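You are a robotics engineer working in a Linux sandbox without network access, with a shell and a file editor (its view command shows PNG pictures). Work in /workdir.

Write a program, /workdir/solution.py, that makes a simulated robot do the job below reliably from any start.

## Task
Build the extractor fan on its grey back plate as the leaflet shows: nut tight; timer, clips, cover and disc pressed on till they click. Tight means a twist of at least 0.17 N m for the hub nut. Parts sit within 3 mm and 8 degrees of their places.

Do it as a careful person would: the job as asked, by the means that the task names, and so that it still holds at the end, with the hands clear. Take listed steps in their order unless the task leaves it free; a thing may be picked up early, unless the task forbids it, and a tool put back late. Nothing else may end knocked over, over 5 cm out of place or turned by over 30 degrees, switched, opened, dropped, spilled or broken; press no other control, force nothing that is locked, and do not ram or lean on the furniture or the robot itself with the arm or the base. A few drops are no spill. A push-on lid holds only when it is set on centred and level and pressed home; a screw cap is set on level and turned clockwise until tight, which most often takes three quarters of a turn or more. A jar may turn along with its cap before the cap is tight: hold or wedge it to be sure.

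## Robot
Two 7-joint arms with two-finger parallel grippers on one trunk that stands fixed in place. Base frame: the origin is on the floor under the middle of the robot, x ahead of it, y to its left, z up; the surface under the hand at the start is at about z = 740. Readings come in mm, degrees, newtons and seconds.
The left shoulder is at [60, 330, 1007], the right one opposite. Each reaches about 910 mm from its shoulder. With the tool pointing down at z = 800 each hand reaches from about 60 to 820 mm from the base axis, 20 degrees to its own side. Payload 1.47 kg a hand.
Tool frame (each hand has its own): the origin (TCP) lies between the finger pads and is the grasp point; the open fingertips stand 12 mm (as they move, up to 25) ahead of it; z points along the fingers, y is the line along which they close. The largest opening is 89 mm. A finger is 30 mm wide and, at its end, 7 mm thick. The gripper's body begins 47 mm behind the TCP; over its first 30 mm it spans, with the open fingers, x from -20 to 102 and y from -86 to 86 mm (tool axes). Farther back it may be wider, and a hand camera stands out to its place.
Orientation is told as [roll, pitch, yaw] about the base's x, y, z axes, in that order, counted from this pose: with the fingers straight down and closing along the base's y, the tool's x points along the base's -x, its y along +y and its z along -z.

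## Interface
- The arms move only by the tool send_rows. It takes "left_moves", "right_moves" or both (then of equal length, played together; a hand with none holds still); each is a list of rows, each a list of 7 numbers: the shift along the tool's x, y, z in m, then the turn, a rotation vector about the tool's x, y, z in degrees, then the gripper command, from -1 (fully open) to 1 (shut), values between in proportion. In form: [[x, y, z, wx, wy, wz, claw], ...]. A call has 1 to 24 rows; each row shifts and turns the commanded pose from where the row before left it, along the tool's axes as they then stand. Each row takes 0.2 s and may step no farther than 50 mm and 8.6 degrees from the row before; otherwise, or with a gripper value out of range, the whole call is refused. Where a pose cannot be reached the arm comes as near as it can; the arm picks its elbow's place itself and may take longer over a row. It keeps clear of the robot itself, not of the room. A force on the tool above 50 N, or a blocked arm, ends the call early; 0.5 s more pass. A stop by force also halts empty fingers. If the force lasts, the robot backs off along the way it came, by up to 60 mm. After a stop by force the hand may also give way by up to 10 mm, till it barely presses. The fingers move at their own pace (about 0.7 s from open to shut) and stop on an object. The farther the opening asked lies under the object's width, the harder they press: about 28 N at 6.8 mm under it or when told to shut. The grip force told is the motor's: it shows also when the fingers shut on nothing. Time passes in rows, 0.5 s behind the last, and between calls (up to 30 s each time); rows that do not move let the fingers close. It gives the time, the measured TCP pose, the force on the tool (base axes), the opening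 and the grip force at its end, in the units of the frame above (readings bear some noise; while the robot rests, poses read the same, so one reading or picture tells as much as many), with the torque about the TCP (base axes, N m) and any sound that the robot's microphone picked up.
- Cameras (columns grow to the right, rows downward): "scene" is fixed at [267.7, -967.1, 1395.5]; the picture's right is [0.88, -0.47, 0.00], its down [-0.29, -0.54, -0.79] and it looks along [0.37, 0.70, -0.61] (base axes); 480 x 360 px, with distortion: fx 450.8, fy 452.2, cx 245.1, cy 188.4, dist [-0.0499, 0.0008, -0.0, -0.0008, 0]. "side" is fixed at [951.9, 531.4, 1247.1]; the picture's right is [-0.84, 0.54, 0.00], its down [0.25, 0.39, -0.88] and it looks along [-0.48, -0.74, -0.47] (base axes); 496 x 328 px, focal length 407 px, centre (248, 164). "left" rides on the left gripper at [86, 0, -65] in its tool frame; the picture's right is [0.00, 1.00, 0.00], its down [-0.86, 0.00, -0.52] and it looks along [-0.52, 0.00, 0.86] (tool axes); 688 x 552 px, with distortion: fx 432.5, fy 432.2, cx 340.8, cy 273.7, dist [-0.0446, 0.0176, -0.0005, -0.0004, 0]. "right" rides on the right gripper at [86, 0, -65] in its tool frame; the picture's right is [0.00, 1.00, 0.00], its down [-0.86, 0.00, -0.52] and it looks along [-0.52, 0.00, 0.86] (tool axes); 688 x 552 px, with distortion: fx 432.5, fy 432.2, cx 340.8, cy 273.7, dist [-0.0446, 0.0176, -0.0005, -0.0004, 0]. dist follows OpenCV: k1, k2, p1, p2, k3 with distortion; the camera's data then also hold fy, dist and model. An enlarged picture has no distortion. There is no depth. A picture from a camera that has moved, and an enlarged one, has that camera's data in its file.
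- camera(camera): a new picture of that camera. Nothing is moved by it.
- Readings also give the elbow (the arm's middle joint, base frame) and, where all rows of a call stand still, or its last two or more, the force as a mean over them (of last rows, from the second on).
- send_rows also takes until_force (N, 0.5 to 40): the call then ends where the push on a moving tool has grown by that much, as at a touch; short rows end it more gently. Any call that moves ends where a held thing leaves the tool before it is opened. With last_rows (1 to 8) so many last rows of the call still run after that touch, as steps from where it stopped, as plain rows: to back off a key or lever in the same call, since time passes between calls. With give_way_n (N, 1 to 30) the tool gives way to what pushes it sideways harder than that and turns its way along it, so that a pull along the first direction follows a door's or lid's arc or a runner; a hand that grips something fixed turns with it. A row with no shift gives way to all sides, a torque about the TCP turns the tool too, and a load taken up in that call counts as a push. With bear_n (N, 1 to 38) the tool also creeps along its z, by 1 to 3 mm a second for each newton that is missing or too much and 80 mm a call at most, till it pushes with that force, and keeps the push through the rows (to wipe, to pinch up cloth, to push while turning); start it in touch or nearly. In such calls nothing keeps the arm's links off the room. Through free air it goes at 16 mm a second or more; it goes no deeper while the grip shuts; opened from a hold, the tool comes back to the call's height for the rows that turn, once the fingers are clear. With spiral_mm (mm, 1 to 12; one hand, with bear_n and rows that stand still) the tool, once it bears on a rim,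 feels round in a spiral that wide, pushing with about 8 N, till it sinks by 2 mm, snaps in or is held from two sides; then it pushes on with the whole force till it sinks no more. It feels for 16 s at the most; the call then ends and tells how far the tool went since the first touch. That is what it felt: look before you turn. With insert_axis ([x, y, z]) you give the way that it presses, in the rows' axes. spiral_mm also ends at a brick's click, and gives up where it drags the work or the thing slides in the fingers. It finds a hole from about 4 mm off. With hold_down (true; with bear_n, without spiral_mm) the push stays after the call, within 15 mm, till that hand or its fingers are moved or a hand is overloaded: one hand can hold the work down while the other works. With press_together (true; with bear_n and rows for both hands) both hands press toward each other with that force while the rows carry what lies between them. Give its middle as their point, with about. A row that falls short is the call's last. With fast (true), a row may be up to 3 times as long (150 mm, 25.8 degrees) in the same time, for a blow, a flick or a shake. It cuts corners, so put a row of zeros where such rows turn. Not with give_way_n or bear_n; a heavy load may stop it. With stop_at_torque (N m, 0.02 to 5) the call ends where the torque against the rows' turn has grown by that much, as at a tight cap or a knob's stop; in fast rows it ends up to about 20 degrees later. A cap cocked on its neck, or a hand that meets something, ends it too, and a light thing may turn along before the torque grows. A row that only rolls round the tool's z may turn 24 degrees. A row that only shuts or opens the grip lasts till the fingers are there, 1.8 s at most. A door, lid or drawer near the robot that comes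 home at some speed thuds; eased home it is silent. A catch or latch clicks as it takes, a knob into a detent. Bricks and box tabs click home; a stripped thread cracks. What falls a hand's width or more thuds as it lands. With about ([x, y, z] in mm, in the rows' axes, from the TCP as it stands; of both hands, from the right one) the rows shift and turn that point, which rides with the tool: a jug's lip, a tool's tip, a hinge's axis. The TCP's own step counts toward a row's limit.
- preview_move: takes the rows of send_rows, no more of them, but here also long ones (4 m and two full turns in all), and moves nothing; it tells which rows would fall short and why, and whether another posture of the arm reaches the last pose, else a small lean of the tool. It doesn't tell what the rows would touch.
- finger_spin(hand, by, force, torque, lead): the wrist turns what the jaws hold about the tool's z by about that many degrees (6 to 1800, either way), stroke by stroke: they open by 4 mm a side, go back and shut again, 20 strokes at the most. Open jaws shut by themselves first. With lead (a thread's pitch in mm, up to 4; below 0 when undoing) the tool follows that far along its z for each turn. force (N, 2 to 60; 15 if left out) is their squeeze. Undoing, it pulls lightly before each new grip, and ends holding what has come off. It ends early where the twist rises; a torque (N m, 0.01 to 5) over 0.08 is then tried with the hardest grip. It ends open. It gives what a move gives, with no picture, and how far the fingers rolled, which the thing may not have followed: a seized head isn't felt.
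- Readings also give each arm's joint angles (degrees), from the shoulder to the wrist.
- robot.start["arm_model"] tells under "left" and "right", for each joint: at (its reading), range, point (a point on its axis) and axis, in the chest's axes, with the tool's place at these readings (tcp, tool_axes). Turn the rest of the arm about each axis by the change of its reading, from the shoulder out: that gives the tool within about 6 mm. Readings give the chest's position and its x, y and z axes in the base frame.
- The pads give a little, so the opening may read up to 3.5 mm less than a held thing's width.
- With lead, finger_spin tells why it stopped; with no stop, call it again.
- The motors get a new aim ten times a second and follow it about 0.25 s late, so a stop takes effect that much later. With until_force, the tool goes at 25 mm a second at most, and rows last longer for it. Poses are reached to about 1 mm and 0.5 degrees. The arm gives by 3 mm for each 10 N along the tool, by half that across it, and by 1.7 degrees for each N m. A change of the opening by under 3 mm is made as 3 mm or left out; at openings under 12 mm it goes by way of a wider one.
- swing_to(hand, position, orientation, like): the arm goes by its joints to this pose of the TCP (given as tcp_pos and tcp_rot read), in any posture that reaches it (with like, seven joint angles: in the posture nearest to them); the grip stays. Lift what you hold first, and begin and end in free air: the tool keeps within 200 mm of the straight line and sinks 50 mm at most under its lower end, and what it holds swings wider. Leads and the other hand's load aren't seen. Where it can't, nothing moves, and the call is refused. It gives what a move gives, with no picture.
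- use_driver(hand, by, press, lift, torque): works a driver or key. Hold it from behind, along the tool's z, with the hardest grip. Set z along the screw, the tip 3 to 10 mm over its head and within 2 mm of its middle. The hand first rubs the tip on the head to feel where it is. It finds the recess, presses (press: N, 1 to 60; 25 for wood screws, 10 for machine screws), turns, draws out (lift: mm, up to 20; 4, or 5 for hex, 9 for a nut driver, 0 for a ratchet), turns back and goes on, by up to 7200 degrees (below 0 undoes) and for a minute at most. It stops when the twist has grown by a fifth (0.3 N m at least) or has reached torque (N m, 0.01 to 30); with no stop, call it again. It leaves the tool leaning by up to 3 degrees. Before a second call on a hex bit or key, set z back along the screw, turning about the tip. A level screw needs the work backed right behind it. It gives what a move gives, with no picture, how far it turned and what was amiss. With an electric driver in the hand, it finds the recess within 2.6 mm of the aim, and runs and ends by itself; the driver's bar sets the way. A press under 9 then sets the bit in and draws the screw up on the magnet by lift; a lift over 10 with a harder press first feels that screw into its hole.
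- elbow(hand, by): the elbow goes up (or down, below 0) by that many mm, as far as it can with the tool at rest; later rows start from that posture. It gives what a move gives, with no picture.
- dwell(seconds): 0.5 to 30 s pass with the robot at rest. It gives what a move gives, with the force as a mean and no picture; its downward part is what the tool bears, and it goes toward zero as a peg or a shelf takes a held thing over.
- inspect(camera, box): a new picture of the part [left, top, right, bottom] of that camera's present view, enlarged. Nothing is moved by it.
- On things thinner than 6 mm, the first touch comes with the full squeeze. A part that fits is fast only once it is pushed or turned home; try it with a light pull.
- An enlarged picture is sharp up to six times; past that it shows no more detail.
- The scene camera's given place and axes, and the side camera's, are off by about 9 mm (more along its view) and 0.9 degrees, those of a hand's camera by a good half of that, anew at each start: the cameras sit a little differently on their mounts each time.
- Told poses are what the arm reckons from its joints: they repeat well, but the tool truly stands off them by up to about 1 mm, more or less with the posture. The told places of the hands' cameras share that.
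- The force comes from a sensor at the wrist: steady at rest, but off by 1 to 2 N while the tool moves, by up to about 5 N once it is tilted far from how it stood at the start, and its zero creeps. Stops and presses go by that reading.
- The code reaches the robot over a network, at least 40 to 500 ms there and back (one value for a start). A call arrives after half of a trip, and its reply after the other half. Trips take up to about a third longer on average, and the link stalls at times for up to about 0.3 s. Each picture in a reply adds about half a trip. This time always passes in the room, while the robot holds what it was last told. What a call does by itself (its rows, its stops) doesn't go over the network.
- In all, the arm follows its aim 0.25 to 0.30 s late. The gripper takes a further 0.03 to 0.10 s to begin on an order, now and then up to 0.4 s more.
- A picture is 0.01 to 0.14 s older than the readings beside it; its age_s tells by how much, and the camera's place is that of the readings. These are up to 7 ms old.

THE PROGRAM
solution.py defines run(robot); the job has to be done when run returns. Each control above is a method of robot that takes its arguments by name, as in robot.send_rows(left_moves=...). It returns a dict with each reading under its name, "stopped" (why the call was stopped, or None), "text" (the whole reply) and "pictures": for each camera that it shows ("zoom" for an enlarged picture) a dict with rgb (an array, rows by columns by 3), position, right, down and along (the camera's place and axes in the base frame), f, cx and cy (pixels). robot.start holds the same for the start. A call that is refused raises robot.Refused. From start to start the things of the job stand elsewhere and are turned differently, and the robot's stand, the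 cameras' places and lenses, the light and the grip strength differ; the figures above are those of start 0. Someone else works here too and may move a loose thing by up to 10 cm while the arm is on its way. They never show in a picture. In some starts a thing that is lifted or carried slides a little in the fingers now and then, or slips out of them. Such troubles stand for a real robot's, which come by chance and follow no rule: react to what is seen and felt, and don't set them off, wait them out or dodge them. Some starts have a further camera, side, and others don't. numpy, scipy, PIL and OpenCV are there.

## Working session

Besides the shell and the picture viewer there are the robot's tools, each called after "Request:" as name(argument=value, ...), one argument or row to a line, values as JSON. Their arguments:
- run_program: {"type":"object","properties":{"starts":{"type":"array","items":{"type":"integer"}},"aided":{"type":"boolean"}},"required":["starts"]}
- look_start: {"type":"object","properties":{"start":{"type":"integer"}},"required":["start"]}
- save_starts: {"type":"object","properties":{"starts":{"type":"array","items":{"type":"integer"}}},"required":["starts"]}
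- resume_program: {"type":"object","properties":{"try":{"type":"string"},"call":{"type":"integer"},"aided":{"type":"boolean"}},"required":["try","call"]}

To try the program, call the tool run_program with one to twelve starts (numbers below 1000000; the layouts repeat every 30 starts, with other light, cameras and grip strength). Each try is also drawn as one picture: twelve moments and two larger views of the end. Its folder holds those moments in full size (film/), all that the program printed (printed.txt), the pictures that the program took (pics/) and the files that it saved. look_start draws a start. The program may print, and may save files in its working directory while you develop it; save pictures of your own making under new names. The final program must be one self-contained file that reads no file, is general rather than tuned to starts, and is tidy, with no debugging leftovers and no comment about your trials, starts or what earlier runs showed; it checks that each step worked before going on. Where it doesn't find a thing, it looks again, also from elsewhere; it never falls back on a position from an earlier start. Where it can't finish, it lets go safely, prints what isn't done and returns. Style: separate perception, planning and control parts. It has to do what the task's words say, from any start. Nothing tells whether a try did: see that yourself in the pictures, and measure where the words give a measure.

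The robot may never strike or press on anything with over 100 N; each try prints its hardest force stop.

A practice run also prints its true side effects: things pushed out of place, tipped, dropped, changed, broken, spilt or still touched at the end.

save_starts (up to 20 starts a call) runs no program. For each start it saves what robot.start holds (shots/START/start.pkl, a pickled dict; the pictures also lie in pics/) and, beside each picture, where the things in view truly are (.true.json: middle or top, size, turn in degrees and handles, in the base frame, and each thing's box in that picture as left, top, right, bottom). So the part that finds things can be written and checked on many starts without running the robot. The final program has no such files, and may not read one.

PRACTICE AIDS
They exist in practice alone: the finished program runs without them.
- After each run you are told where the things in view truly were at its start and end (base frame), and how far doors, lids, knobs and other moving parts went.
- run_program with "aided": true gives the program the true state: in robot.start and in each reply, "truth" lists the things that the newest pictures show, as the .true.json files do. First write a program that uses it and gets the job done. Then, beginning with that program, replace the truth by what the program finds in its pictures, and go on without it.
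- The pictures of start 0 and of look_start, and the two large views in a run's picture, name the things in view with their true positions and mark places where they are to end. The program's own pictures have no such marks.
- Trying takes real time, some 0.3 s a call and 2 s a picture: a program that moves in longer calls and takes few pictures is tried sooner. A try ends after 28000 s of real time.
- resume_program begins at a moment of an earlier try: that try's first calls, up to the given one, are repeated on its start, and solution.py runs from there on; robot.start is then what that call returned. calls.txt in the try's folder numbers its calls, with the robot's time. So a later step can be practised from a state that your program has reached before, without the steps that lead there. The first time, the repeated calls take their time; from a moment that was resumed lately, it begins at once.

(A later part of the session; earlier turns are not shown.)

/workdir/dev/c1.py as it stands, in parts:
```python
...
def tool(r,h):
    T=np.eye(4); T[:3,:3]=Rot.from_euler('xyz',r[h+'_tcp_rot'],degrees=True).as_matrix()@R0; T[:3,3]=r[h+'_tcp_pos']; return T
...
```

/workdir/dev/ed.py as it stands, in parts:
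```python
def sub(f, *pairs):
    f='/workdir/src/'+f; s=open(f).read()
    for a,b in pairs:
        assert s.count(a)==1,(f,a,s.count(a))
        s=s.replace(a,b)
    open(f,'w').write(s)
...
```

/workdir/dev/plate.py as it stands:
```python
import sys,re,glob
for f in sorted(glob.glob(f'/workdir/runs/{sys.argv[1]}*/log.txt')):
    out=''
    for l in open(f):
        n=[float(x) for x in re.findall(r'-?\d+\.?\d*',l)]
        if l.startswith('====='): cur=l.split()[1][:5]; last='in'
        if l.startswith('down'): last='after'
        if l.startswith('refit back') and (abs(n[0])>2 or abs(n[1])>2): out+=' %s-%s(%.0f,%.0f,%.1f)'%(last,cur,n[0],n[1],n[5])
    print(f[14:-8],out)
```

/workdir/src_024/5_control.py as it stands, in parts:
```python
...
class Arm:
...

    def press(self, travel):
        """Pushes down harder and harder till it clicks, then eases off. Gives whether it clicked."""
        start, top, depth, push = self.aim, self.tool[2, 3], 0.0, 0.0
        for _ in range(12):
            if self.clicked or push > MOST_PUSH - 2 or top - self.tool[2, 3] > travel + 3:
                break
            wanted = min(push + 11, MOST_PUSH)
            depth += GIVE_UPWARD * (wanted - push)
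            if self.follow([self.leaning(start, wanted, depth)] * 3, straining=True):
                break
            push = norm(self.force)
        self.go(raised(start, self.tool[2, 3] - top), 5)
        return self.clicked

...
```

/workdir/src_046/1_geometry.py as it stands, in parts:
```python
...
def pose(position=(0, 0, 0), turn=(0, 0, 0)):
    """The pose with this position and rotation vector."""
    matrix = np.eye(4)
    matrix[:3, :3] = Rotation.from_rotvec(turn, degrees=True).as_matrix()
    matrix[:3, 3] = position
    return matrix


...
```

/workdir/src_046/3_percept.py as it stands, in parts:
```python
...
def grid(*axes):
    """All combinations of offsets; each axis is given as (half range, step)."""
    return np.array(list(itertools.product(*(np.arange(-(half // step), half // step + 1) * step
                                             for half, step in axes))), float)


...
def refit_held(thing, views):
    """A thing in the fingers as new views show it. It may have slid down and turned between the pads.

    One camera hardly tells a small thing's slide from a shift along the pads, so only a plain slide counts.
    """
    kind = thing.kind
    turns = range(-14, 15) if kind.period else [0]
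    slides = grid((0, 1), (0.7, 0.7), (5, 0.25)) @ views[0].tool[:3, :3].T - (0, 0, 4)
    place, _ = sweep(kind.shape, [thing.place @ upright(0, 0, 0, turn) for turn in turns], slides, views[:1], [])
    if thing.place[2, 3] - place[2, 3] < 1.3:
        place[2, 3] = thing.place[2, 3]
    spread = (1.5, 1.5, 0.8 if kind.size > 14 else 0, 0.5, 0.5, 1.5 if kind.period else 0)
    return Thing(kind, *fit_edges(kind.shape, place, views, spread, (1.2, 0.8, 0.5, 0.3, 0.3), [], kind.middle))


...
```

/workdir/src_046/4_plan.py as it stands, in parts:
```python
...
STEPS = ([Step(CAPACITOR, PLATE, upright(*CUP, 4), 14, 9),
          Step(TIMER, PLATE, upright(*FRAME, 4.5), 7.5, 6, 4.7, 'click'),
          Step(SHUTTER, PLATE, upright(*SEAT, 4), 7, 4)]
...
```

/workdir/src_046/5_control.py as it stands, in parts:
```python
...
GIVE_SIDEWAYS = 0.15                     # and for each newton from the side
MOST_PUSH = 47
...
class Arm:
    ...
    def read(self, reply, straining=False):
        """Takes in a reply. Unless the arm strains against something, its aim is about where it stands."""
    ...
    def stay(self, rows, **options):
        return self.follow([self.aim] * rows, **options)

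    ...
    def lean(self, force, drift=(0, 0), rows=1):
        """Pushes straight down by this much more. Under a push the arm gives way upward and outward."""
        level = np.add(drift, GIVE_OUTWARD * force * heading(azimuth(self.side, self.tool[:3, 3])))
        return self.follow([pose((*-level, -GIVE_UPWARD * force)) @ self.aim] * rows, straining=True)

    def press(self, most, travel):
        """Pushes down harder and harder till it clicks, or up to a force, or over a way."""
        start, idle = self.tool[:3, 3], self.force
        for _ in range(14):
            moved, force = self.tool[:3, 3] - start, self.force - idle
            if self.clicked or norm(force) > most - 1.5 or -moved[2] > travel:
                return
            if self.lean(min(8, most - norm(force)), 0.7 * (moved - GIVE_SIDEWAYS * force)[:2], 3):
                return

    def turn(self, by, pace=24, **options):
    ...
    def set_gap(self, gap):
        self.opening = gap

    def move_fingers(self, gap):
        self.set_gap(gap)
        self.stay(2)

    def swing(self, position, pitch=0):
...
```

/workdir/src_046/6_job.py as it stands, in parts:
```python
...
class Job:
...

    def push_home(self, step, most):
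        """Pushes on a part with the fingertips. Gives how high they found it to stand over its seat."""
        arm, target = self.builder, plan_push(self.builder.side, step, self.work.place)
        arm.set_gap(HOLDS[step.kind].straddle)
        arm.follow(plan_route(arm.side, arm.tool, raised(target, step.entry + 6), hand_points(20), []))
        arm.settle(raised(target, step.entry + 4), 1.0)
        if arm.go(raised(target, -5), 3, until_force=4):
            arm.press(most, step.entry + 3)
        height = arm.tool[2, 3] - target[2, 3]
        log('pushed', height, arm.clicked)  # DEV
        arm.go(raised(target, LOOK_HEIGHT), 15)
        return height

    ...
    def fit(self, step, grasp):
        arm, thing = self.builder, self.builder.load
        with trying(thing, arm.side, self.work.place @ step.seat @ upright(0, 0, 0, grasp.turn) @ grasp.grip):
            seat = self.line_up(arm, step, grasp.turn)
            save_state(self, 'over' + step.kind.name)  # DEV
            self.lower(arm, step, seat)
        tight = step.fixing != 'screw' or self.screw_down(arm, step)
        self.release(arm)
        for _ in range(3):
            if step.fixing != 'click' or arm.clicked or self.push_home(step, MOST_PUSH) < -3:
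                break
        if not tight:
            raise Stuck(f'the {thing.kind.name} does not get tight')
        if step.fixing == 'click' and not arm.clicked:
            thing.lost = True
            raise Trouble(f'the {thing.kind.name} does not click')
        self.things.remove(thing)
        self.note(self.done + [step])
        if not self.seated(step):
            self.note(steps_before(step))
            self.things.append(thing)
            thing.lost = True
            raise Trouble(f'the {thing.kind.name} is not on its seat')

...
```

```bash
cd /workdir; cat src/1_geometry.py; cat src/2_shapes.py
```

```text
"""Builds the extractor fan on its back plate, as the leaflet shows.

The file has five parts: geometry, the shapes of the things, perception, planning, control.
The job itself comes last. Lengths are in mm, angles in degrees, and a pose is a 4 x 4 matrix.
"""
import itertools
import re
from contextlib import contextmanager, suppress
from dataclasses import dataclass, field, replace
from functools import cached_property, lru_cache

import cv2
import numpy as np
from numpy.linalg import inv, norm
from scipy.spatial.transform import Rotation

# ======================================================================================
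# Geometry
# ======================================================================================

TABLE_Z = 740.0
FINGERS_DOWN = np.diag([-1.0, 1.0, -1.0])


def pose(position=(0, 0, 0), turn=(0, 0, 0)):
    """The pose with this position and rotation vector."""
    matrix = np.eye(4)
    matrix[:3, :3] = Rotation.from_rotvec(turn, degrees=True).as_matrix()
    matrix[:3, 3] = position
    return matrix


def upright(x, y, z, yaw=0.0):
    return pose((x, y, z), (0, 0, yaw))


def tool_pose(position, roll_pitch_yaw):
    """The pose of a tool, from the figures that the robot tells."""
    matrix = pose(position)
    matrix[:3, :3] = Rotation.from_euler('xyz', roll_pitch_yaw, degrees=True).as_matrix() @ FINGERS_DOWN
    return matrix


def raised(matrix, height):
    return pose((0, 0, height)) @ matrix


def turn_of(matrix):
    return Rotation.from_matrix(matrix[:3, :3]).as_rotvec(degrees=True)


def yaw_of(matrix):
    return np.degrees(np.arctan2(matrix[1, 0], matrix[0, 0]))


def lean_of(matrix):
    """The angle between a pose's z axis and straight up."""
    return np.degrees(np.arccos(np.clip(matrix[2, 2], -1, 1)))


def carry(matrix, points):
    return np.asarray(points, float) @ matrix[:3, :3].T + matrix[:3, 3]


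def wrap(angle, period=360.0):
    return (angle + period / 2) % period - period / 2


def heading(angle):
    return np.array([np.cos(np.radians(angle)), np.sin(np.radians(angle))])


def apart(first, second):
    """The level distance between two poses."""
    return norm(first[:2, 3] - second[:2, 3])


@dataclass
class Solid:
    """An upright box (half: its two half widths) or tube (half: its radius)."""
    at: tuple
    half: tuple
    bottom: float
    top: float
    bore: float = 0.0

    def level_distance(self, points):
        offset = points[..., :2] - self.at
        if len(self.half) == 1:
            return norm(offset, axis=-1) - self.half[0]
        beyond = np.abs(offset) - self.half
        return norm(np.maximum(beyond, 0), axis=-1) + np.minimum(beyond.max(axis=-1), 0)

    def distance(self, points):
        """How far the points lie outside the solid; below 0 within it."""
        beyond = np.maximum(points[..., 2] - self.top, self.bottom - points[..., 2])
        hollow = self.bore - norm(points[..., :2] - self.at, axis=-1) if self.bore else -np.inf
        return np.maximum(np.maximum(self.level_distance(points), beyond), hollow)

    def hides(self, points, ways, lengths):
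        """Which rays, from points along unit ways for these lengths, pass through the solid."""
        skin = 0.15
        offset = points[:, :2] - self.at

        def slab(start, way, low, high):
            ends = (np.array([[low + skin], [high - skin]]) - start) / np.where(abs(way) < 1e-9, 1e-9, way)
            return ends.min(axis=0), ends.max(axis=0)

        def circle(radius):
            a = (ways[:, :2] ** 2).sum(axis=1) + 1e-12
            b = (offset * ways[:, :2]).sum(axis=1)
            root = np.sqrt(np.maximum(b * b - a * ((offset ** 2).sum(axis=1) - radius ** 2), 0))
            return (-b - root) / a, (-b + root) / a

        def inside(*spans):
            spans += (slab(points[:, 2], ways[:, 2], self.bottom, self.top), (0 * lengths, lengths))
            return np.maximum(np.min([s[1] for s in spans], axis=0) - np.max([s[0] for s in spans], axis=0), 0)

        if len(self.half) == 2:
            return inside(*(slab(offset[:, k], ways[:, k], -self.half[k], self.half[k]) for k in (0, 1))) > 0.2
        hollow = inside(circle(self.bore + skin)) if self.bore else 0
        return inside(circle(self.half[0] - skin)) - hollow > 0.2


class Shape:
    """The edges that a thing shows in pictures and the solids that it fills, in its own frame."""

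    def __init__(self):
        self.points, self.tangents = np.zeros((0, 3)), np.zeros((0, 3))
        self.walls, self.solids = [], []

    def _edge(self, points, tangents):
        self.points = np.vstack([self.points, points])
        self.tangents = np.vstack([self.tangents, tangents])
        return self

    def ring(self, radius, z, at=(0, 0)):
        count = int(np.clip(4 * radius, 14, 56))
        cos, sin = heading(np.arange(count) * 360 / count)
        return self._edge(np.c_[at[0] + radius * cos, at[1] + radius * sin, 0 * cos + z], np.c_[-sin, cos, 0 * cos])

    def line(self, start, end, count=None):
        way = np.subtract(end, start, dtype=float)
        count = count or int(np.clip(norm(way) / 2.5, 4, 24))
        shares = np.linspace(0.08, 0.92, count)[:, None]
        return self._edge(start + way * shares, way / norm(way) + 0 * shares)

    def rectangle(self, half, z, at=(0, 0)):
        corners = [(at[0] + i * half[0], at[1] + j * half[1], z) for i, j in ((1, 1), (-1, 1), (-1, -1), (1, -1))]
        for k in range(4):
            self.line(corners[k - 1], corners[k])
        return self

    def tube(self, radius, bottom, top, at=(0, 0), bore=0.0, outlined=True):
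        self.solids.append(Solid(at, (radius,), bottom, top, bore))
        if outlined:
            self.walls.append(self.solids[-1])
        return self

    def box(self, half, bottom, top, at=(0, 0)):
        self.solids.append(Solid(at, half, bottom, top))
        return self

    def fence(self, half, thickness, bottom, top, at=(0, 0)):
        """Four thin walls round a rectangle."""
        t = thickness / 2
        for side in (-1, 1):
            self.box((t, half[1]), bottom, top, (at[0] + side * (half[0] - t), at[1]))
            self.box((half[0], t), bottom, top, (at[0], at[1] + side * (half[1] - t)))
        return self

    def add(self, other, place, outlined=True):
        """Takes in another shape that stands upright, and square to this one if it has boxes."""
        def moved(solids):
            return [replace(solid, at=tuple(carry(place, (*solid.at, 0))[:2]), bottom=solid.bottom + place[2, 3],
                            top=solid.top + place[2, 3]) for solid in solids]

        self.solids += moved(other.solids)
        if outlined:
            self.walls += moved(other.walls)
            self._edge(carry(place, other.points), other.tangents @ place[:3, :3].T)
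        return self

    def edges_from(self, eye):
        """All edge points and their tangents, with the outlines of round walls as this eye sees them."""
        points, tangents = [self.points], [self.tangents]
        for wall in self.walls:
            offset = eye[:2] - wall.at
            towards = np.degrees(np.arctan2(offset[1], offset[0]))
            aside = np.degrees(np.arccos(wall.half[0] / max(norm(offset), wall.half[0])))
            count = int(np.clip((wall.top - wall.bottom) / 2, 3, 18))
            heights = wall.bottom + (wall.top - wall.bottom) * np.linspace(0.12, 0.88, count)
            for side in (-1, 1):
                spot = wall.at + wall.half[0] * heading(towards + side * aside)
                points.append(np.c_[np.tile(spot, (count, 1)), heights])
                tangents.append(np.tile([0.0, 0.0, 1.0], (count, 1)))
        return np.vstack(points), np.vstack(tangents)

    def hides(self, points, eye):
        lengths = norm(eye - points, axis=1)
        ways = (eye - points) / lengths[:, None]
        hidden = np.zeros(len(points), bool)
        for solid in self.solids:
            hidden |= solid.hides(points, ways, lengths)
        return hidden

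    def clearances(self, points):
        """How far the points stay from each solid, beside or above it."""
        return [np.maximum(solid.level_distance(points), points[..., 2] - solid.top).min() for solid in self.solids]

    def rise_needed(self, points, margin):
        """How far the points have to rise to be this far above every solid that they come this near."""
        return max(np.max(solid.top + margin - points[:, 2], where=solid.level_distance(points) < margin,
                          initial=-np.inf) for solid in self.solids)

    @cached_property
    def soles(self):
        """Points round the foot of each solid."""
        ways = heading(np.arange(0, 360, 7.5)).T
        rims = [(solid, ways * solid.half[0] if len(solid.half) == 1 else np.clip(1.5 * ways, -1, 1) * solid.half)
                for solid in self.solids]
        return np.vstack([np.c_[rim + solid.at, np.full(len(rim), solid.bottom)] for solid, rim in rims])

    @cached_property
    def hull(self):
        """Points that enclose the thing, whichever way it is turned."""
        return np.vstack([self.soles, self.points])


# ======================================================================================
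# The shapes of the things
# ======================================================================================

OPEN_GAP = 88.8
PIN_ANGLES = (0, 120, 240)
PINS = [tuple(40 * heading(angle)) for angle in PIN_ANGLES]
SEAT, CUP, FRAME = (-62, 0), (68, 50), (70, -45)


def tip_ahead(gap):
    """How far the fingertips stand ahead of the TCP at this opening."""
    return np.interp(gap, (0, 18, 31, 45, 56, 67, OPEN_GAP), (24.7, 25.3, 24.9, 23.6, 22.1, 19.7, 12.2))


def finger_outline():
    """The edges along which a hand's camera sees its own open fingers against the background."""
    shape = Shape()
    for side in (-1, 1):
        pad, back = side * 44.73, side * 51.74
        shape.line((-10, pad, 11.07), (9, pad, 11.07), 20).line((-15.42, pad, 5), (-15.42, pad, -21), 20)
        shape.line((15.37, back, 7), (15.37, back, -5), 20)
        shape.line((13.6, side * 47.2, 11.75), (13.6, side * 50.7, 11.75), 12)
    return shape


def finger_solids(gap):
    shape, tip = Shape(), tip_ahead(gap)
    for side in (-1, 1):
        shape.box((16, 4.3), tip - 40, tip + 0.5, (0, side * (gap / 2 + 3.6)))
        shape.box((8.5, 4), tip - 40, tip - 7, (0, side * (gap / 2 + 10)))
        shape.box((14, 20), tip - 70, tip - 36, (0, side * (gap / 2 + 19)))
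    return shape


@lru_cache(maxsize=None)
def hand_points(gap):
    """Points all over the outside of a hand, in its tool frame."""
    tip, inner = tip_ahead(gap), gap / 2
    halves = [((-15.4, 15.4), (inner, inner + 7.4), (tip - 38, tip), 4.5),
              ((-7.5, 7.5), (inner + 7.4, inner + 13.2), (tip - 38, tip - 8), 6),
              ((-14, 14), (inner, inner + 19), (tip - 54, tip - 38), 10),
              ((-9, 9), (inner + 19, inner + 33), (tip - 60, tip - 46), 14),
              ((-9, 9), (inner + 33, min(inner + 53, 89)), (tip - 75, tip - 55), 10),
              ((-22, 22), (0, 53), (-80, -45), 11),
              ((-41, 41), (0, 56), (-260, -80), 20),
              ((-59, -32), (0, 20), (-122, -75), 14),
              ((36, 76), (0, 10), (-125, -80), 14),
              ((72, 114), (0, 16), (-100, -59), 11)]
    points = []
    for *sides, spacing in halves:
        box = np.array(list(itertools.product(*(np.linspace(a, b, int(np.ceil((b - a) / spacing)) + 1)
                                                for a, b in sides))))
        points.append(box[((box == box.min(axis=0)) | (box == box.max(axis=0))).any(axis=1)])
    return np.vstack(points + [half * (1, -1, 1) for half in points])


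def plate_shape():
    shape = Shape().box((100, 85), 0, 4).fence((96, 81), 2, 4, 12.4).fence((19, 25), 2.5, 4, 12, FRAME)
    shape.rectangle((95.9, 80.9), 12.4).rectangle((94, 79), 12.4).rectangle((93.5, 78.5), 4)
    shape.ring(27, 11.1, SEAT).ring(24.45, 11.1, SEAT).ring(23.45, 10, SEAT).tube(27, 4, 11, SEAT, 24, False)
    shape.ring(15, 17.9, CUP).ring(12.17, 17.9, CUP).ring(11.47, 16.85, CUP).tube(15, 4, 17.8, CUP, 11.9)
    shape.rectangle((4, 16), 4.06, FRAME).rectangle((19, 25), 12, FRAME).rectangle((100, 85), 4)
    for pin in PINS:
        shape.ring(1.76, 30, pin).tube(2.94, 4, 27.5, pin)
    return shape


def drum(radius, height, shoulder=None, crown=None):
    """An upright cylinder; above the height of a shoulder it narrows to the radius of its crown."""
    shape = Shape().ring(radius, 0).ring(radius, shoulder or height).tube(radius, 0, shoulder or height)
    return shape.ring(crown, height).tube(crown, 0, height, outlined=False) if crown else shape


def block(half, height):
    shape = Shape().box(half, 0, height).rectangle(half, height).rectangle(half, 0)
    for x, y in itertools.product((-half[0], half[0]), (-half[1], half[1])):
        shape.line((x, y, 0), (x, y, height))
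    return shape


def shutter_shape():
    shape = Shape().ring(23, 0).ring(20, 0).ring(23, 20).ring(20, 20).tube(23, 0, 20, bore=20)
    shape.tube(23, 0, 8, outlined=False)
    return shape.line((-19, 1.1, 12), (19, 1.1, 12)).line((-19, -1.1, 12), (19, -1.1, 12))


def motor_shape():
    shape = drum(24, 28, 26, 22).ring(24, 8.9).ring(24, 16.5).tube(3.9, 28, 65).ring(2.9, 66)
    for angle, ear in zip(PIN_ANGLES, PINS):
        shape.ring(8.5, 2.9, ear).ring(3.6, 2.9, ear).tube(8.5, 0, 2.9, ear, outlined=False)
        shape.tube(6, 0, 2.9, tuple(29 * heading(angle)), outlined=False)
    return shape


def impeller_shape():
    return Shape().ring(15, 27).ring(4.4, 27).tube(15, 0, 27).tube(50, 0, 16, outlined=False)


def cover_shape():
    shape = block((100, 85), 86.7)
    for slot, side, lip in itertools.product(range(-7, 8), (-1, 1), (-2.15, 2.15)):
        shape.line((24 * side, 10.57 * slot + lip, 86.5), (70 * side, 10.57 * slot + lip, 86.5), 3)
    for slot, x in itertools.product(range(-7, 8), (-72, 72)):
        shape.line((x, 10.57 * slot - 0.5, 87), (x, 10.57 * slot + 0.5, 87), 1)
    return shape.ring(22, 100.4).ring(20.6, 102).ring(22, 87).tube(22, 87, 100.4).tube(20.6, 87, 102, outlined=False)


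def leaflet_shape():
    """A board that leans back from its foot, which lies along the x axis."""
    shape = Shape().line((-210, 0, 2), (210, 0, 2), 48)
    for x in (-210, 210):
        shape.line((x, 0, 2), (x, 87, 162))
    for step in range(1, 14):
        depth = 195 - 144 * (step - 1) / 13
        shape.box((210, depth / 2), 0, 265 * step / 13, (0, 197 - depth / 2))
    return shape


# A colour runs from its matt to its glossy hue, and over a range of brightness. Hues are the logarithms
# of red and of blue over green, the brightness is that of green; all are counted from the table's wood.
WOOD = ((0.0, 0.0), (0.0, 0.0), (-1.0, 0.4))
GREY = ((-0.26, 0.40), (-0.17, 0.27), (-0.7, 1.0))
BLACK = ((-0.22, 0.38), (-0.06, 0.14), (-2.2, -0.65))
ORANGE = ((0.35, -0.48), (0.15, 0.06), (-0.9, 0.5))
YELLOW = ((-0.04, -0.70), (-0.12, -0.16), (-0.3, 0.7))
BRASS = ((0.11, -0.55), (-0.12, -0.22), (-1.0, 0.9))
BLUE = ((-0.66, 0.86), (-0.36, 0.60), (-1.0, 0.3))
TEAL = ((-1.12, 0.32), (-0.60, 0.30), (-0.9, 0.6))


@dataclass(eq=False)
class Kind:
    """What is known of one kind of thing beforehand."""
    name: str
    shape: Shape
    colour: tuple
    face: Solid              # the coloured face that shows from above
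    count: int = 1
    period: float = 0.0      # it looks the same after a turn by this much; 0 for a round thing
    hollow: bool = False     # it is open below, so that other things may reach into it
    lettering: tuple = ()    # the heights between which its side is printed on
    mouth: float = 0.0       # the radius to which its bore is countersunk at the foot

    @property
    def size(self):
        return norm(self.face.half)

    @property
    def radius(self):
        return norm(self.shape.soles[:, :2], axis=1).max()

    @property
    def body(self):
        return self.shape.solids[0]

    @property
    def middle(self):
        return np.array([0, 0, self.body.top / 2])

    @property
    def bulk(self):
        """How far the body reaches from its middle."""
        return norm((*self.body.half, self.body.top / 2))

    @cached_property
    def plain(self):
        """The shape without its small features; for a round body, without all that isn't round."""
        if len(self.body.half) == 2:
            return block(self.body.half, self.body.top)
        shape, whole = Shape(), self.shape
        ringed = abs((whole.points * whole.tangents).sum(axis=1)) < 1e-6
        shape.points, shape.tangents = whole.points[ringed], whole.tangents[ringed]
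        shape.solids, shape.walls = [solid for solid in whole.solids if not any(solid.at)], whole.walls
        return shape

    def yaws(self, step):
        return np.arange(0, self.period, step) if self.period else [0.0]


def face(half, z, bore=0.0):
    return Solid((0, 0), half, z, z, bore)


PLATE = Kind('back plate', plate_shape(), GREY, face((100, 85), 9), period=360)
COVER = Kind('cover', cover_shape(), GREY, face((100, 85), 87), period=180, hollow=True)
LEAFLET = Kind('leaflet', leaflet_shape(), GREY, Solid((0, 25), (210, 25), 4, 4), period=360)
CAPACITOR = Kind('capacitor', drum(11, 40, 39, 10), YELLOW, face((10.5,), 40), lettering=(20.5, 30))
TIMER = Kind('timer', block((16, 22), 23.5).ring(5, 24), BLUE, face((16, 22), 24, 5), period=180)
SHUTTER = Kind('shutter', shutter_shape(), GREY, face((23,), 20), period=180)
MOUNT = Kind('mount', drum(7.95, 11).ring(3.4, 11).ring(4.4, 0), BLACK, face((8,), 11), count=3, mouth=4.4)
MOTOR = Kind('motor', motor_shape(), GREY, face((23,), 27), period=120)
CLIP = Kind('clip', drum(7.5, 14, 12, 6.8).ring(3.2, 0).ring(4.5, 0), ORANGE, face((7,), 13), count=3, mouth=4.5)
IMPELLER = Kind('impeller', impeller_shape(), TEAL, face((15,), 27, 4.4))
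NUT = Kind('nut', drum(12.3, 12).ring(4.2, 12).ring(5.3, 0), BRASS, face((12,), 12, 4.2), mouth=5.3)
DISC = Kind('disc', drum(28, 18, 15, 26).ring(23, 0), GREY, face((27,), 17), hollow=True)
KINDS = (PLATE, COVER, LEAFLET, CAPACITOR, TIMER, SHUTTER, MOUNT, MOTOR, CLIP, IMPELLER, NUT, DISC)


@dataclass(eq=False)
class Thing:
    kind: Kind
    place: np.ndarray
    score: float = 1.0
    lost: bool = False       # it is known to have gone from its place
    failures: list = field(default_factory=list)   # the hands and tool poses that had no luck with it

    @property
    def middle(self):
        return carry(self.place, self.kind.middle)
```

```bash
cd /workdir; python3 dev/plate.py 046; cd dev; (time python3 d23.py) > /tmp/d23_before.txt 2>&1; cd ..; python3 - <<'E'
import sys; sys.path.insert(0,'dev')
from ed import *
sub('3_percept.py',
("""    slides = grid((0, 1), (0.7, 0.7), (5, 0.25)) @ views[0].tool[:3, :3].T - (0, 0, 4)
""","""    slides = grid((0, 1), (0.7, 0.7), (5.5, 0.25)) @ views[0].tool[:3, :3].T - (0, 0, 3.5)
"""),
("""    if thing.place[2, 3] - place[2, 3] < 1.3:
        place[2, 3] = thing.place[2, 3]
""","""    slide, sight = thing.place[2, 3] - place[2, 3], thing.middle - views[0].camera[:3, 3]
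    if slide < 1.6:
        place = pose(sight * slide / sight[2]) @ place
"""))
sub('5_control.py',
("""        self.set_gap(gap)
        self.stay(2)
""","""        \"\"\"Opens or shuts the fingers, and waits for them if they are late.\"\"\"
        self.set_gap(gap)
        self.stay(2)
        if self.gap < gap - 2.5 or self.gap > gap + 2 and self.squeeze < 1.2:
            self.read(self.robot.dwell(seconds=1))
"""),
("""        start, idle = self.tool[:3, 3], self.force
        for _ in range(14):
            moved, force = self.tool[:3, 3] - start, self.force - idle
            if self.clicked or norm(force) > most - 1.5 or -moved[2] > travel:
                return
            if self.lean(min(8, most - norm(force)), 0.7 * (moved - GIVE_SIDEWAYS * force)[:2], 3):
                return
""","""        start, idle = self.tool[:3, 3], self.force
        for _ in range(14):
            moved, force = self.tool[:3, 3] - start, self.force - idle
            if self.clicked or norm(force) > MOST_PUSH - 1.5 or -moved[2] > travel:
                return
            if self.lean(min(8, MOST_PUSH - norm(force)), 0.7 * (moved - GIVE_SIDEWAYS * force)[:2], 3):
                return
"""),
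("def press(self, most, travel):","def press(self, travel):"),
("till it clicks, or up to a force, or over a way.","till it clicks, as far as the arm may push, and over a way at most."))
sub('6_job.py',("def push_home(self, step, most):","def push_home(self, step):"),("arm.press(most, step.entry + 3)","arm.press(step.entry + 3)"),("self.push_home(step, MOST_PUSH)","self.push_home(step)"))
sub('4_plan.py',("7.5, 6, 4.7, 'click')","7.5, 6.8, 4.7, 'click')"))
E
./build.sh; cd dev;  (time python3 d23.py) > /tmp/d23_after.txt 2>&1; cat /tmp/d23_before.txt | cut -c1-200 | grep -v '^   '; cat /tmp/d23_after.txt | cut -c1-200
```

```text
046_start20  after-clip(-3,-1,-0.5) after-cover(-3,-2,0.2) after-disc(-2,-2,-0.1)
046_start23 
046_start24  in-capac(-1,2,-0.1) after-timer(-2,2,0.0) after-clip(1,2,0.9) after-clip(2,3,-1.0) after-cover(0,4,-0.2) after-disc(0,3,0.0)
046_start25  after-timer(-2,1,-0.2)
046_start26  after-cover(1,-3,0.3)
046_start29  after-timer(3,-1,0.3) after-clip(4,-3,-0.3) after-clip(2,-1,0.3) after-cover(4,-1,0.0) after-disc(3,-1,0.0)
capacitor 31 median [-0.25  0.02  0.    0.12 -0.8  -0.    0.78] mad [0.18 0.05 0.01 0.11 0.12 0.   0.03]
timer 33 median [-0.38 -0.01  0.02  0.06  0.09  0.11  0.73] mad [0.62 0.1  0.47 0.19 0.14 0.26 0.05]
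shutter 29 median [-0.19  0.02 -0.04  0.03 -0.01  0.18  0.7 ] mad [0.23 0.05 0.18 0.07 0.16 0.46 0.04]
mount 106 median [-0.18 -0.01 -0.   -0.01  0.05 -0.    0.68] mad [0.35 0.27 0.   0.09 0.08 0.   0.07]
motor 25 median [-0.29 -0.    0.08  0.11  0.12  0.02  0.76] mad [0.36 0.04 0.23 0.05 0.18 0.09 0.03]
clip 85 median [-0.09  0.04  0.    0.06  0.22  0.    0.68] mad [0.19 0.04 0.01 0.07 0.26 0.   0.08]
impeller 22 median [-0.09 -0.01  0.04  0.01 -0.03 -0.    0.89] mad [0.22 0.05 0.12 0.08 0.06 0.   0.04]
nut 21 median [-0.23 -0.01  0.    0.03  0.04  0.    0.78] mad [0.32 0.05 0.   0.11 0.2  0.   0.03]
cover 24 median [-0.14 -0.02 -0.12  0.08  0.07  0.04  0.72] mad [0.28 0.16 0.24 0.11 0.1  0.14 0.03]
disc 21 median [ 0.1   0.02 -0.07  0.11  0.17  0.    0.83] mad [0.27 0.05 0.18 0.08 0.09 0.   0.02]

real	0m22.405s
user	0m37.947s
sys	0m3.662s
capacitor 31 median [-0.25  0.02  0.    0.12 -0.8  -0.    0.78] mad [0.17 0.05 0.01 0.11 0.13 0.   0.03]
     042_start14/k003 [-0.12, 0.02, 2.59, 0.05, -0.88, -0.0, 0.8] [-0.03  0.03  2.51  0.06 -0.89  0.    0.8 ]
     046_start24/k011 [-0.16, 0.09, 2.75, 0.2, -0.8, 0.0, 0.78] [-0.16  0.1   2.75  0.2  -0.81  0.    0.78]
timer 33 median [-0.42 -0.01  0.04  0.06  0.07  0.12  0.74] mad [0.6  0.1  0.45 0.2  0.15 0.27 0.05]
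     026_start10/k008 [-0.32, 0.15, 0.01, 0.21, -0.25, 0.02, 0.86] [-0.35  0.14  0.04  0.16 -0.29  0.    0.75]
     026_start10/k010 [0.08, 0.07, 2.14, 0.2, -0.16, -0.16, 0.83] [ 0.02  0.05  2.18  0.22 -0.17 -0.07  0.72]
     026_start2/k009 [-0.09, -0.08, -0.18, -0.03, 0.06, 0.22, 0.82] [-0.42 -0.13 -0.15 -0.22  0.42  0.21  0.71]
     028_start5/k008 [-0.8, 0.15, -0.4, 0.26, 0.7, 0.37, 0.81] [-0.9   0.14 -0.32  0.23  0.67  0.36  0.7 ]
     028_start7/k008 [-0.08, -0.12, -0.11, 0.12, 0.27, 0.13, 0.82] [-0.18 -0.12 -0.04  0.18  0.25  0.18  0.71]
     036_start13/k010 [0.11, 0.06, 2.97, 0.09, -0.74, 0.04, 0.81] [ 0.14  0.06  2.94  0.08 -0.74  0.03  0.81]
     046_start25/k008 [0.51, 0.06, 2.06, 0.23, -0.76, -0.13, 0.69] [ 0.47  0.07  2.06  0.24 -0.69 -0.16  0.68]
shutter 29 median [-0.2   0.02 -0.04  0.03 -0.01  0.21  0.7 ] mad [0.22 0.05 0.17 0.08 0.2  0.41 0.04]
     042_start15/k013 [-1.23, 0.03, 0.05, 0.02, 0.17, -0.42, 0.66] [-1.25  0.04  0.07  0.02  0.15 -0.29  0.65]
     045_start20/k014 [0.06, 0.01, -0.44, 0.11, -0.17, 4.51, 0.7] [ 0.05  0.04 -0.44  0.07 -0.17  5.59  0.7 ]
     045_start20/k021 [-0.25, 0.03, -1.49, -0.01, -0.04, 9.5, 0.7] [-0.34  0.02 -1.37 -0.02 -0.15  9.52  0.69]
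     046_start23/k013 [-0.22, -0.08, -1.24, -0.11, 0.23, -4.11, 0.67] [-0.23 -0.08 -1.23 -0.11  0.23 -4.11  0.67]
mount 106 median [-0.2  -0.01  0.   -0.    0.05 -0.    0.68] mad [0.36 0.27 0.   0.08 0.07 0.   0.07]
     028_start13/k019 [-3.03, -0.08, 2.51, -0.07, -0.04, 0.0, 0.75] [-0.58 -0.25  0.   -0.04  0.1   0.    0.66]
     028_start5/k020 [-0.98, -0.14, -0.45, -0.01, 0.02, -0.0, 0.51] [ 0.61 -0.27  9.    0.04  0.1  -0.    0.46]
     028_start5/k034 [-2.63, -0.19, 0.94, -0.01, -0.18, -0.0, 0.45] [-1.78 -0.13 -0.01  0.   -0.06 -0.    0.47]
     032_start7/k004 [0.42, -0.13, 0.69, 0.11, -0.03, -0.0, 0.64] [ 1.1  -0.2  -0.    0.17 -0.05 -0.    0.64]
     032_start7/k010 [0.23, -0.12, 0.66, -0.05, 0.06, 0.0, 0.7] [ 0.89 -0.09  0.    0.01  0.03 -0.    0.68]
     032_start7/k028 [-0.71, -0.01, 2.08, 0.02, -0.02, 0.0, 0.7] [1.32 0.01 0.   0.04 0.02 0.   0.68]
     041_start2/k034 [-0.67, 0.16, 2.55, 0.72, -4.14, 0.03, 0.64] [-0.21  0.33 -0.    0.17 -0.04  0.    0.57]
     045_start21/k018 [-3.33, 0.0, 2.78, -0.01, -0.07, -0.0, 0.72] [-0.5  -0.23  0.    0.07  0.12 -0.    0.64]
     045_start21/k030 [-3.29, 0.05, 2.82, -0.01, -0.12, 0.0, 0.74] [-0.43 -0.19 -0.    0.09  0.08  0.    0.62]
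     046_start29/k019 [-0.14, -0.75, -0.0, 0.07, -0.02, 0.0, 0.27] [-1.79 -0.69  0.    0.04  0.06 -0.    0.53]
motor 25 median [-0.28 -0.    0.08  0.11  0.12  0.02  0.76] mad [0.36 0.04 0.23 0.05 0.18 0.09 0.03]
     028_start5/k051 [-1.0, -0.25, 7.16, 0.29, -0.01, -4.12, 0.26] [-0.31 -0.21  6.3   0.51 -0.57 -4.11  0.27]
     036_start13/k036 [-0.28, 0.29, 0.31, 0.15, 0.29, 3.61, 0.76] [-0.28  0.3   0.31  0.19  0.29  3.62  0.76]
     046_start24/k047 [-0.42, -0.16, 0.25, 0.11, 0.38, -2.03, 0.76] [-0.42 -0.16  0.25  0.11  0.38 -2.03  0.76]
     046_start29/k036 [-0.65, -0.43, 0.81, 0.18, 0.28, 5.23, 0.75] [-0.65 -0.43  0.81  0.18  0.28  5.23  0.76]
clip 85 median [-0.09  0.04  0.    0.06  0.22  0.    0.68] mad [0.19 0.04 0.01 0.06 0.27 0.   0.08]
     028_start5/k063 [1.04, 0.09, -1.13, -0.04, 0.74, -0.0, 0.73] [-0.11  0.07 -0.02  0.04  0.22  0.    0.62]
     028_start5/k070 [1.71, -0.01, 0.43, -0.02, -0.18, -0.0, 0.55] [-0.06 -0.12  2.01 -0.1  -0.12 -0.    0.51]
     028_start5/k098 [-0.25, -0.04, 0.95, -0.02, -0.1, 0.0, 0.57] [ 0.96  0.07  0.02  0.05 -0.14  0.    0.49]
     028_start9/k045 [1.14, -0.04, -1.25, -0.02, 0.48, -0.0, 0.76] [-0.38  0.05  0.02  0.01 -0.27  0.    0.63]
     036_start13/k041 [0.62, 0.01, -1.19, -0.09, 0.69, -0.0, 0.74] [-0.52 -0.02 -0.   -0.06  0.11 -0.    0.61]
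     036_start5/k045 [0.91, 0.12, -1.09, 0.0, 0.72, -0.0, 0.77] [-0.19  0.06 -0.02  0.07  0.26 -0.    0.66]
     036_start5/k050 [0.69, 0.13, -1.04, 0.02, 0.56, 0.0, 0.81] [-0.34  0.09  0.02  0.14  0.25  0.    0.69]
     042_start14/k043 [0.78, 0.0, -1.13, 0.05, 0.52, -0.0, 0.75] [-0.24  0.04  0.    0.07  0.   -0.    0.64]
     045_start16/k041 [1.04, 0.09, -1.11, 0.01, 0.36, 0.0, 0.79] [-0.11  0.02 -0.    0.15  0.18  0.    0.68]
     045_start16/k046 [1.43, 0.07, -1.31, -0.07, 0.41, 0.0, 0.77] [ 0.02 -0.    0.01  0.04 -0.11  0.    0.63]
     045_start17/k042 [1.12, 0.02, -1.17, -0.03, 0.62, 0.0, 0.74] [-0.05  0.03 -0.    0.1   0.01  0.    0.62]
     045_start17/k047 [0.44, 0.06, -1.23, 0.07, 0.46, 0.0, 0.79] [-0.77  0.06  0.01  0.07  0.08  0.    0.66]
     045_start17/k052 [1.37, -0.02, -1.97, -0.02, 1.22, -0.01, 0.8] [-0.55  0.08  0.02  0.17 -0.23  0.    0.65]
     045_start21/k085 [0.79, 0.01, -1.33, 0.01, 0.45, -0.0, 0.71] [-0.63  0.04  0.02  0.01 -0.22  0.    0.59]
     045_start22/k050 [0.74, 0.11, -1.11, 0.15, 0.48, 0.0, 0.78] [-0.46  0.07 -0.01  0.05  0.1   0.    0.67]
     046_start25/k043 [-1.39, 0.05, -0.02, 0.02, -0.2, -0.0, 0.61] [-1.4   0.05 -0.02  0.05 -0.21 -0.    0.62]
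impeller 22 median [-0.09 -0.01  0.04  0.01 -0.02 -0.    0.89] mad [0.23 0.05 0.12 0.08 0.05 0.   0.04]
nut 21 median [-0.23 -0.01 -0.    0.03  0.04  0.    0.78] mad [0.32 0.05 0.   0.11 0.2  0.   0.03]
cover 24 median [-0.14 -0.02 -0.12  0.08  0.07  0.04  0.72] mad [0.28 0.16 0.23 0.11 0.11 0.14 0.03]
     026_start10/k071 [0.75, -0.51, 2.29, 0.02, 0.06, -0.27, 0.5] [ 0.88 -0.47  2.23 -0.04  0.01  3.5   0.75]
     026_start10/k072 [-0.01, 0.04, -0.02, 0.13, 0.02, 0.06, 0.5] [ 0.1  -0.01 -0.09 -0.01 -0.1   3.82  0.75]
     026_start10/k073 [0.04, 0.06, -0.04, 0.15, -0.18, 0.02, 0.5] [ 0.18  0.01 -0.14 -0.01 -0.3   3.79  0.74]
     026_start10/k076 [-0.47, -0.28, 2.16, 0.1, 0.01, 1.65, 0.73] [-0.45 -0.3   2.13  0.06 -0.01  1.64  0.75]
     036_start13/k068 [-0.07, -0.28, 7.68, -0.13, 0.24, -1.08, 0.67] [-0.07 -0.28  7.68 -0.13  0.24 -1.08  0.67]
     046_start29/k068 [-0.62, 0.17, 0.43, 0.33, 0.3, 3.44, 0.74] [-0.62  0.17  0.43  0.33  0.3   3.44  0.74]
disc 21 median [ 0.1   0.02 -0.07  0.11  0.17  0.    0.83] mad [0.27 0.05 0.18 0.08 0.09 0.   0.02]

real	0m22.803s
user	0m38.629s
sys	0m3.630s
```

```bash
cd /workdir; cat show.sh sl.sh; grep -n "=====\|^pushed\|^refit back\|^down" runs/046_start29/log.txt | sed -n 30,75p | cut -c1-150
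```

```text
#!/bin/sh
# show.sh RUN FROM [lines]: the log from a step on, shortened
sed -n "/===== $2/,\$p" /workdir/runs/$1/log.txt | sed 's/stopped in row \([0-9]*\) ([a-z]* hand): the force on the tool changed by as much as was asked[^"]*/TOUCH\1/; s/  */ /g; s/\[ /[/g' | grep -v '^keep' | cut -c1-${4:-260} | head -${3:-100}
#!/bin/sh
sed 's/stopped in row \([0-9]*\) ([a-z]* hand): the \([a-z]*\)[^"]*\(heard: .*\)/STOP\1 \2 \3/; s/stopped in row \([0-9]*\) ([a-z]* hand): the \([a-z]*\).*/STOP\1 \2/; s/  */ /g; s/\[ /[/g; s/ j \[[^]]*\]//' | grep -v '^keep' | cut -c1-${1:-170}
303:refit back plate [ 0.1  -0.24  0.23  0.    0.   -0.2 ] 0.47
311:down [ 0.2   0.29  0.18  0.2  -0.02  0.19]
315:refit back plate [-0.68 -0.22 -0.04  0.    0.    0.29] 0.55
319:===== clip
335:refit back plate [0.21 0.03 0.15 0.   0.   0.17] 0.57
343:down [ 0.43  0.09  1.23 -0.12  0.08 -0.39]
354:pushed -1.63 True
357:refit back plate [ 1.66  0.02  0.26  0.    0.   -0.29] 0.47
361:===== clip
377:refit back plate [-0.58 -0.39 -0.47  0.    0.    0.03] 0.47
384:down [-0.48  0.24  1.12  0.04  0.19 -0.07]
396:pushed -1.22 True
399:refit back plate [ 4.26 -2.52 -0.04  0.    0.   -0.32] 0.52
403:===== clip
419:refit back plate [ 1.06  0.89 -0.19  0.    0.    0.12] 0.46
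426:down [ 0.24  0.15  1.8   0.09 -0.09  0.21]
436:pushed -0.99 True
439:refit back plate [ 2.18 -1.25  0.22  0.    0.    0.28] 0.54
443:===== impeller
452:===== impeller
468:refit back plate [-0.1  -0.14  0.2   0.    0.   -0.29] 0.47
478:down [ 0.65 -0.19 35.    0.01 -0.09  0.32]
480:down [ 0.19  0.   -0.7   0.01 -0.09 -0.18]
484:refit back plate [-0.25  0.25 -0.14  0.    0.    0.18] 0.5
488:===== nut
504:refit back plate [-0.13  0.06 -0.01  0.    0.    0.08] 0.47
511:down [-0.48 -0.23  7.61  0.05 -0.    0.12]
596:refit back plate [-0.96 -0.63  0.03  0.    0.    0.71] 0.51
600:===== cover
604:refit back plate [ 0.44  0.02 -0.41  0.    0.    0.07] 0.54
628:down [-0.05  0.16  2.18  0.11  0.17  0.1 ]
640:pushed 0.02 True
643:refit back plate [ 3.69 -1.48  0.53  0.    0.    0.03] 0.64
647:===== disc
663:refit back plate [ 0.23  0.19  0.06  0.    0.   -0.01] 0.59
673:down [ 0.14 -0.36  0.71  0.23  0.19 -0.04]
684:pushed -1.67 True
687:refit back plate [ 3.45 -1.12 -0.4   0.    0.    0.04] 0.69
```

```bash
cd /workdir; sed -n '384,398p;628,642p;673,686p' runs/046_start29/log.txt | ./sl.sh 200; grep -n "found back" runs/046_start29/log.txt; sed -n '/===== disc/,$p' runs/046_start24/log.txt | tail -22 | ./sl.sh 200;  grep -n "found back" runs/046_start24/log.txt
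```

```text
down [-0.48 0.24 1.12 0.04 0.19 -0.07]
 . 415.1 r [632.8 -343.5 788.6] [-0.2 -0.5 135.1] F [0.1 0.1 0.4] T 0.01 g 22.8 0.0
 . 416.6 r [633. -343.6 842.8] [-0.2 -0.5 135.1] F [0.3 0.3 0.2] T 0.0 g 22.8 0.1
 . 420.5 r [628.7 -340.3 815.1] [0.1 -0.3 -135. ] F [0.4 0.2 0. ] T 0.0 g 0.0 22.4
 . 421.6 r [628.6 -340.5 812.8] [0.1 -0.3 -135. ] F [0.2 0.4 0.1] T 0.0 g 0.0 22.3
 . 423.6 r [629. -340.5 798.7] [0.1 -0.2 -134.5] F [0.2 0.8 0.5] T 0.0 g 0.0 22.5 STOP7 force
 . 424.9 r [628.9 -340.6 798.5] [0.3 0. -134.5] F [-0.9 0.5 6. ] T 0.01 g 0.0 22.1
 . 426.1 r [628.9 -340.6 798.3] [0.4 0. -134.6] F [-2.2 0.2 10.2] T 0.0 g 0.0 22.0
 . 427.4 r [628.8 -340.8 798.2] [0.5 0.4 -134.6] F [-2. 0.2 14.3] T 0.0 g 0.0 22.2
 . 428.6 r [628.9 -340.7 797.9] [0.8 0.7 -134.6] F [-1.2 0. 19.3] T 0.0 g 0.0 21.4
 . 429.9 r [628.8 -340.7 797.8] [0.9 0.8 -134.6] F [-2.1 -0.5 23.5] T 0.0 g 0.0 22.0
 . 431.1 r [628.3 -340.6 797. ] [1. 0.9 -134.6] F [-2.9 -0.4 28. ] T 0.0 g 0.0 21.8 heard: snap
pushed -1.22 True
 . 433.0 r [628.5 -339.8 853.1] [0.1 0.1 -135. ] F [-0.3 0.2 0. ] T 0.0 g 0.0 22.4
 . 434.1 r [628.5 -339.8 853.1] [0.1 0.1 -135. ] F [0.4 0.5 -0.1] T 0.0 g 0.0 22.8
down [-0.05 0.16 2.18 0.11 0.17 0.1 ]
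 . 684.4 r [593.7 -310.5 858.9] [0. -0.4 169.5] F [0.2 -0.1 0.5] T 0.0 g 52.4 0.0
 . 685.9 r [593.1 -310.8 913.8] [0. -0.4 169.5] F [0.2 0.1 0.3] T 0.0 g 52.4 0.0
 . 687.8 r [593.1 -310.3 885.5] [0. -0.1 -179. ] F [0.2 -0.1 0.3] T 0.01 g 0.0 20.2
 . 688.8 r [592.7 -309.9 883.4] [0. -0.1 -179.1] F [0.3 0.1 0.3] T 0.0 g 0.0 20.1
 . 690.6 r [594. -310.3 871.9] [0. -0.1 -179.1] F [0.4 0. 0.9] T 0.01 g 0.0 20.0 STOP6 force
 . 691.9 r [593.4 -310.4 872. ] [0. 0.3 -179.1] F [0.8 0. 6.1] T 0.0 g 0.0 22.1
 . 693.1 r [593.2 -310.4 871.9] [0. 0.4 -179.1] F [0.7 -0.3 10.4] T 0.0 g 0.0 21.8
 . 694.4 r [593.5 -310.4 871.9] [0. 0.5 -179.1] F [-0.3 0.1 16.2] T -0.01 g 0.0 22.0
 . 695.6 r [593.7 -310.5 871.8] [0. 0.6 -179.1] F [-1.7 -0.5 20.4] T 0.01 g 0.0 22.1
 . 696.9 r [593.8 -310.6 871.8] [0. 0.7 -179.1] F [-2.3 -0.4 26.2] T -0.02 g 0.0 21.5
 . 698.1 r [593.2 -310.5 870.7] [0. 0.8 -179.1] F [-3.1 -1.1 30.8] T 0.01 g 0.0 22.1 heard: snap
pushed 0.02 True
 . 700.0 r [592.1 -309.9 926. ] [0. 0.4 -178.6] F [0.3 0.1 0.2] T 0.0 g 0.0 20.1
 . 701.1 r [592.1 -309.9 925.8] [0. 0.3 -178.6] F [0.1 -0.2 0.4] T 0.0 g 0.0 19.9
down [0.14 -0.36 0.71 0.23 0.19 -0.04]
 . 726.7 r [589.5 -310.6 858.6] [0.1 -0.4 -178.9] F [0.6 0. 0.5] T 0.0 g 63.9 0.1
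 . 728.1 r [588.5 -310.3 912.9] [0.1 -0.4 -178.8] F [0. -0.1 0.3] T -0.01 g 63.9 0.0
 . 729.5 r [589.1 -310. 895.3] [0.2 -0.2 -178.9] F [0.3 -0.2 0.2] T 0.0 g 0.0 20.9
 . 730.5 r [589. -310.3 893. ] [0.3 -0.2 -178.9] F [0.5 -0.3 0.6] T -0.01 g 0.0 21.0
 . 732.8 r [589.2 -310.1 875.3] [-0.1 0.1 -178.9] F [0.5 -0.2 1.3] T 0.0 g 0.0 21.9 STOP8 force
 . 734.0 r [589.1 -310.1 875.1] [-0.2 0.3 -178.9] F [0.3 0.2 6. ] T 0.01 g 0.0 21.9
 . 735.3 r [589.1 -310. 874.9] [-0.1 0.5 -178.9] F [-0.3 -0.4 10.3] T 0.0 g 0.0 22.2
 . 736.6 r [588.9 -310. 874.8] [-0.1 0.7 -178.9] F [-0.1 -0.4 13.9] T 0.0 g 0.0 21.5
 . 737.8 r [588.7 -310. 874.4] [-0.1 1.1 -178.9] F [-1. -0.3 20. ] T 0.0 g 0.0 22.1
 . 739.1 r [588.4 -310.4 873.6] [-0.2 1. -178.9] F [-1.7 0.1 23.7] T -0.02 g 0.0 21.6 heard: snap
pushed -1.67 True
 . 740.7 r [588.7 -310.3 930.1] [0.3 0. -178.8] F [0.2 -0.2 0. ] T 0.0 g 0.0 21.5
 . 741.8 r [588.8 -310.3 929.8] [0.2 0. -178.9] F [0.2 -0.4 0.4] T 0.0 g 0.0 20.7
28:found back plate [ 604.37 -312.33  740.43   -0.     -0.   -165.44] 0.48
over seat [0.11 -0.12 16.45 -0.07 -0.1 -0.11]
 . 1087.9 r [362.2 -276. 868.1] [0.1 0.2 -163.9] F [-1. 0.5 0.4] T -0.07 g 55.6 27.3 STOP5 force
down [0.52 -0.24 9.45 -0.07 -0.1 -0.11]
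 . 1089.8 r [361.9 -276.3 859.9] [0.1 0.4 -163.9] F [-2.5 -1.1 6.5] T -0.05 g 55.6 28.0
down [0.17 -0.19 1.24 -0.21 -0.24 -0.11]
 . 1091.9 r [362. -276.7 860.1] [0. 0.5 -163.9] F [-1. 0.2 0.5] T -0.07 g 64.0 0.1
 . 1093.7 r [361.9 -276.5 911.7] [0.3 0.2 -163.9] F [-0.1 0.5 0.3] T -0.06 g 64.0 0.1
 . 1095.9 r [360.7 -276.7 895.5] [-0.1 -0.1 -163.9] F [-0.4 0.2 0.2] T -0.05 g 0.0 22.4
 . 1097.3 r [361.2 -276. 893.5] [-0.1 -0.1 -163.9] F [-1. 0.4 0.3] T -0.06 g 0.0 23.0
 . 1099.9 r [361.5 -276.4 874.8] [-0.1 -0.1 -163.9] F [-0.7 0.4 1.3] T -0.06 g 0.0 22.5 STOP8 force
 . 1101.5 r [361.5 -276.6 874.5] [-0.1 0.1 -164. ] F [-0.8 0.3 8. ] T -0.07 g 0.0 21.9
 . 1103.0 r [361.5 -276.5 874.3] [0. 0.3 -164. ] F [-1. 0.2 13.3] T -0.06 g 0.0 22.0
 . 1104.5 r [361.6 -276.3 874.2] [0. 0.5 -164. ] F [-1.6 -0.1 18.5] T -0.08 g 0.0 21.4
 . 1106.0 r [361. -276.3 873.1] [0.1 0.5 -164. ] F [-2.7 -1.2 25.2] T -0.06 g 0.0 22.4 heard: snap
pushed -2.62 True
 . 1108.0 r [360.7 -277. 930.7] [-0.1 0. -164.5] F [-0.9 0.6 0.3] T -0.07 g 0.0 23.5
 . 1109.3 r [361. -276.8 930.6] [-0.1 -0.1 -164.4] F [-0.7 0.5 0.5] T -0.07 g 0.0 23.5
refit back plate [0.36 3.14 -0.84 0. 0. 0.01] 0.65
seated [-0.07 -0.1 -0.16 0. 0. -0. ] 0.73
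 . 1113.5 r [299.6 -440.7 1060.4] [0.1 -0.1 -179.9] F [-0.8 0.2 0.2] T -0.07 g 0.0 22.7
28:found back plate [ 371.51 -273.87  739.98    0.      0.    107.25] 0.53
```

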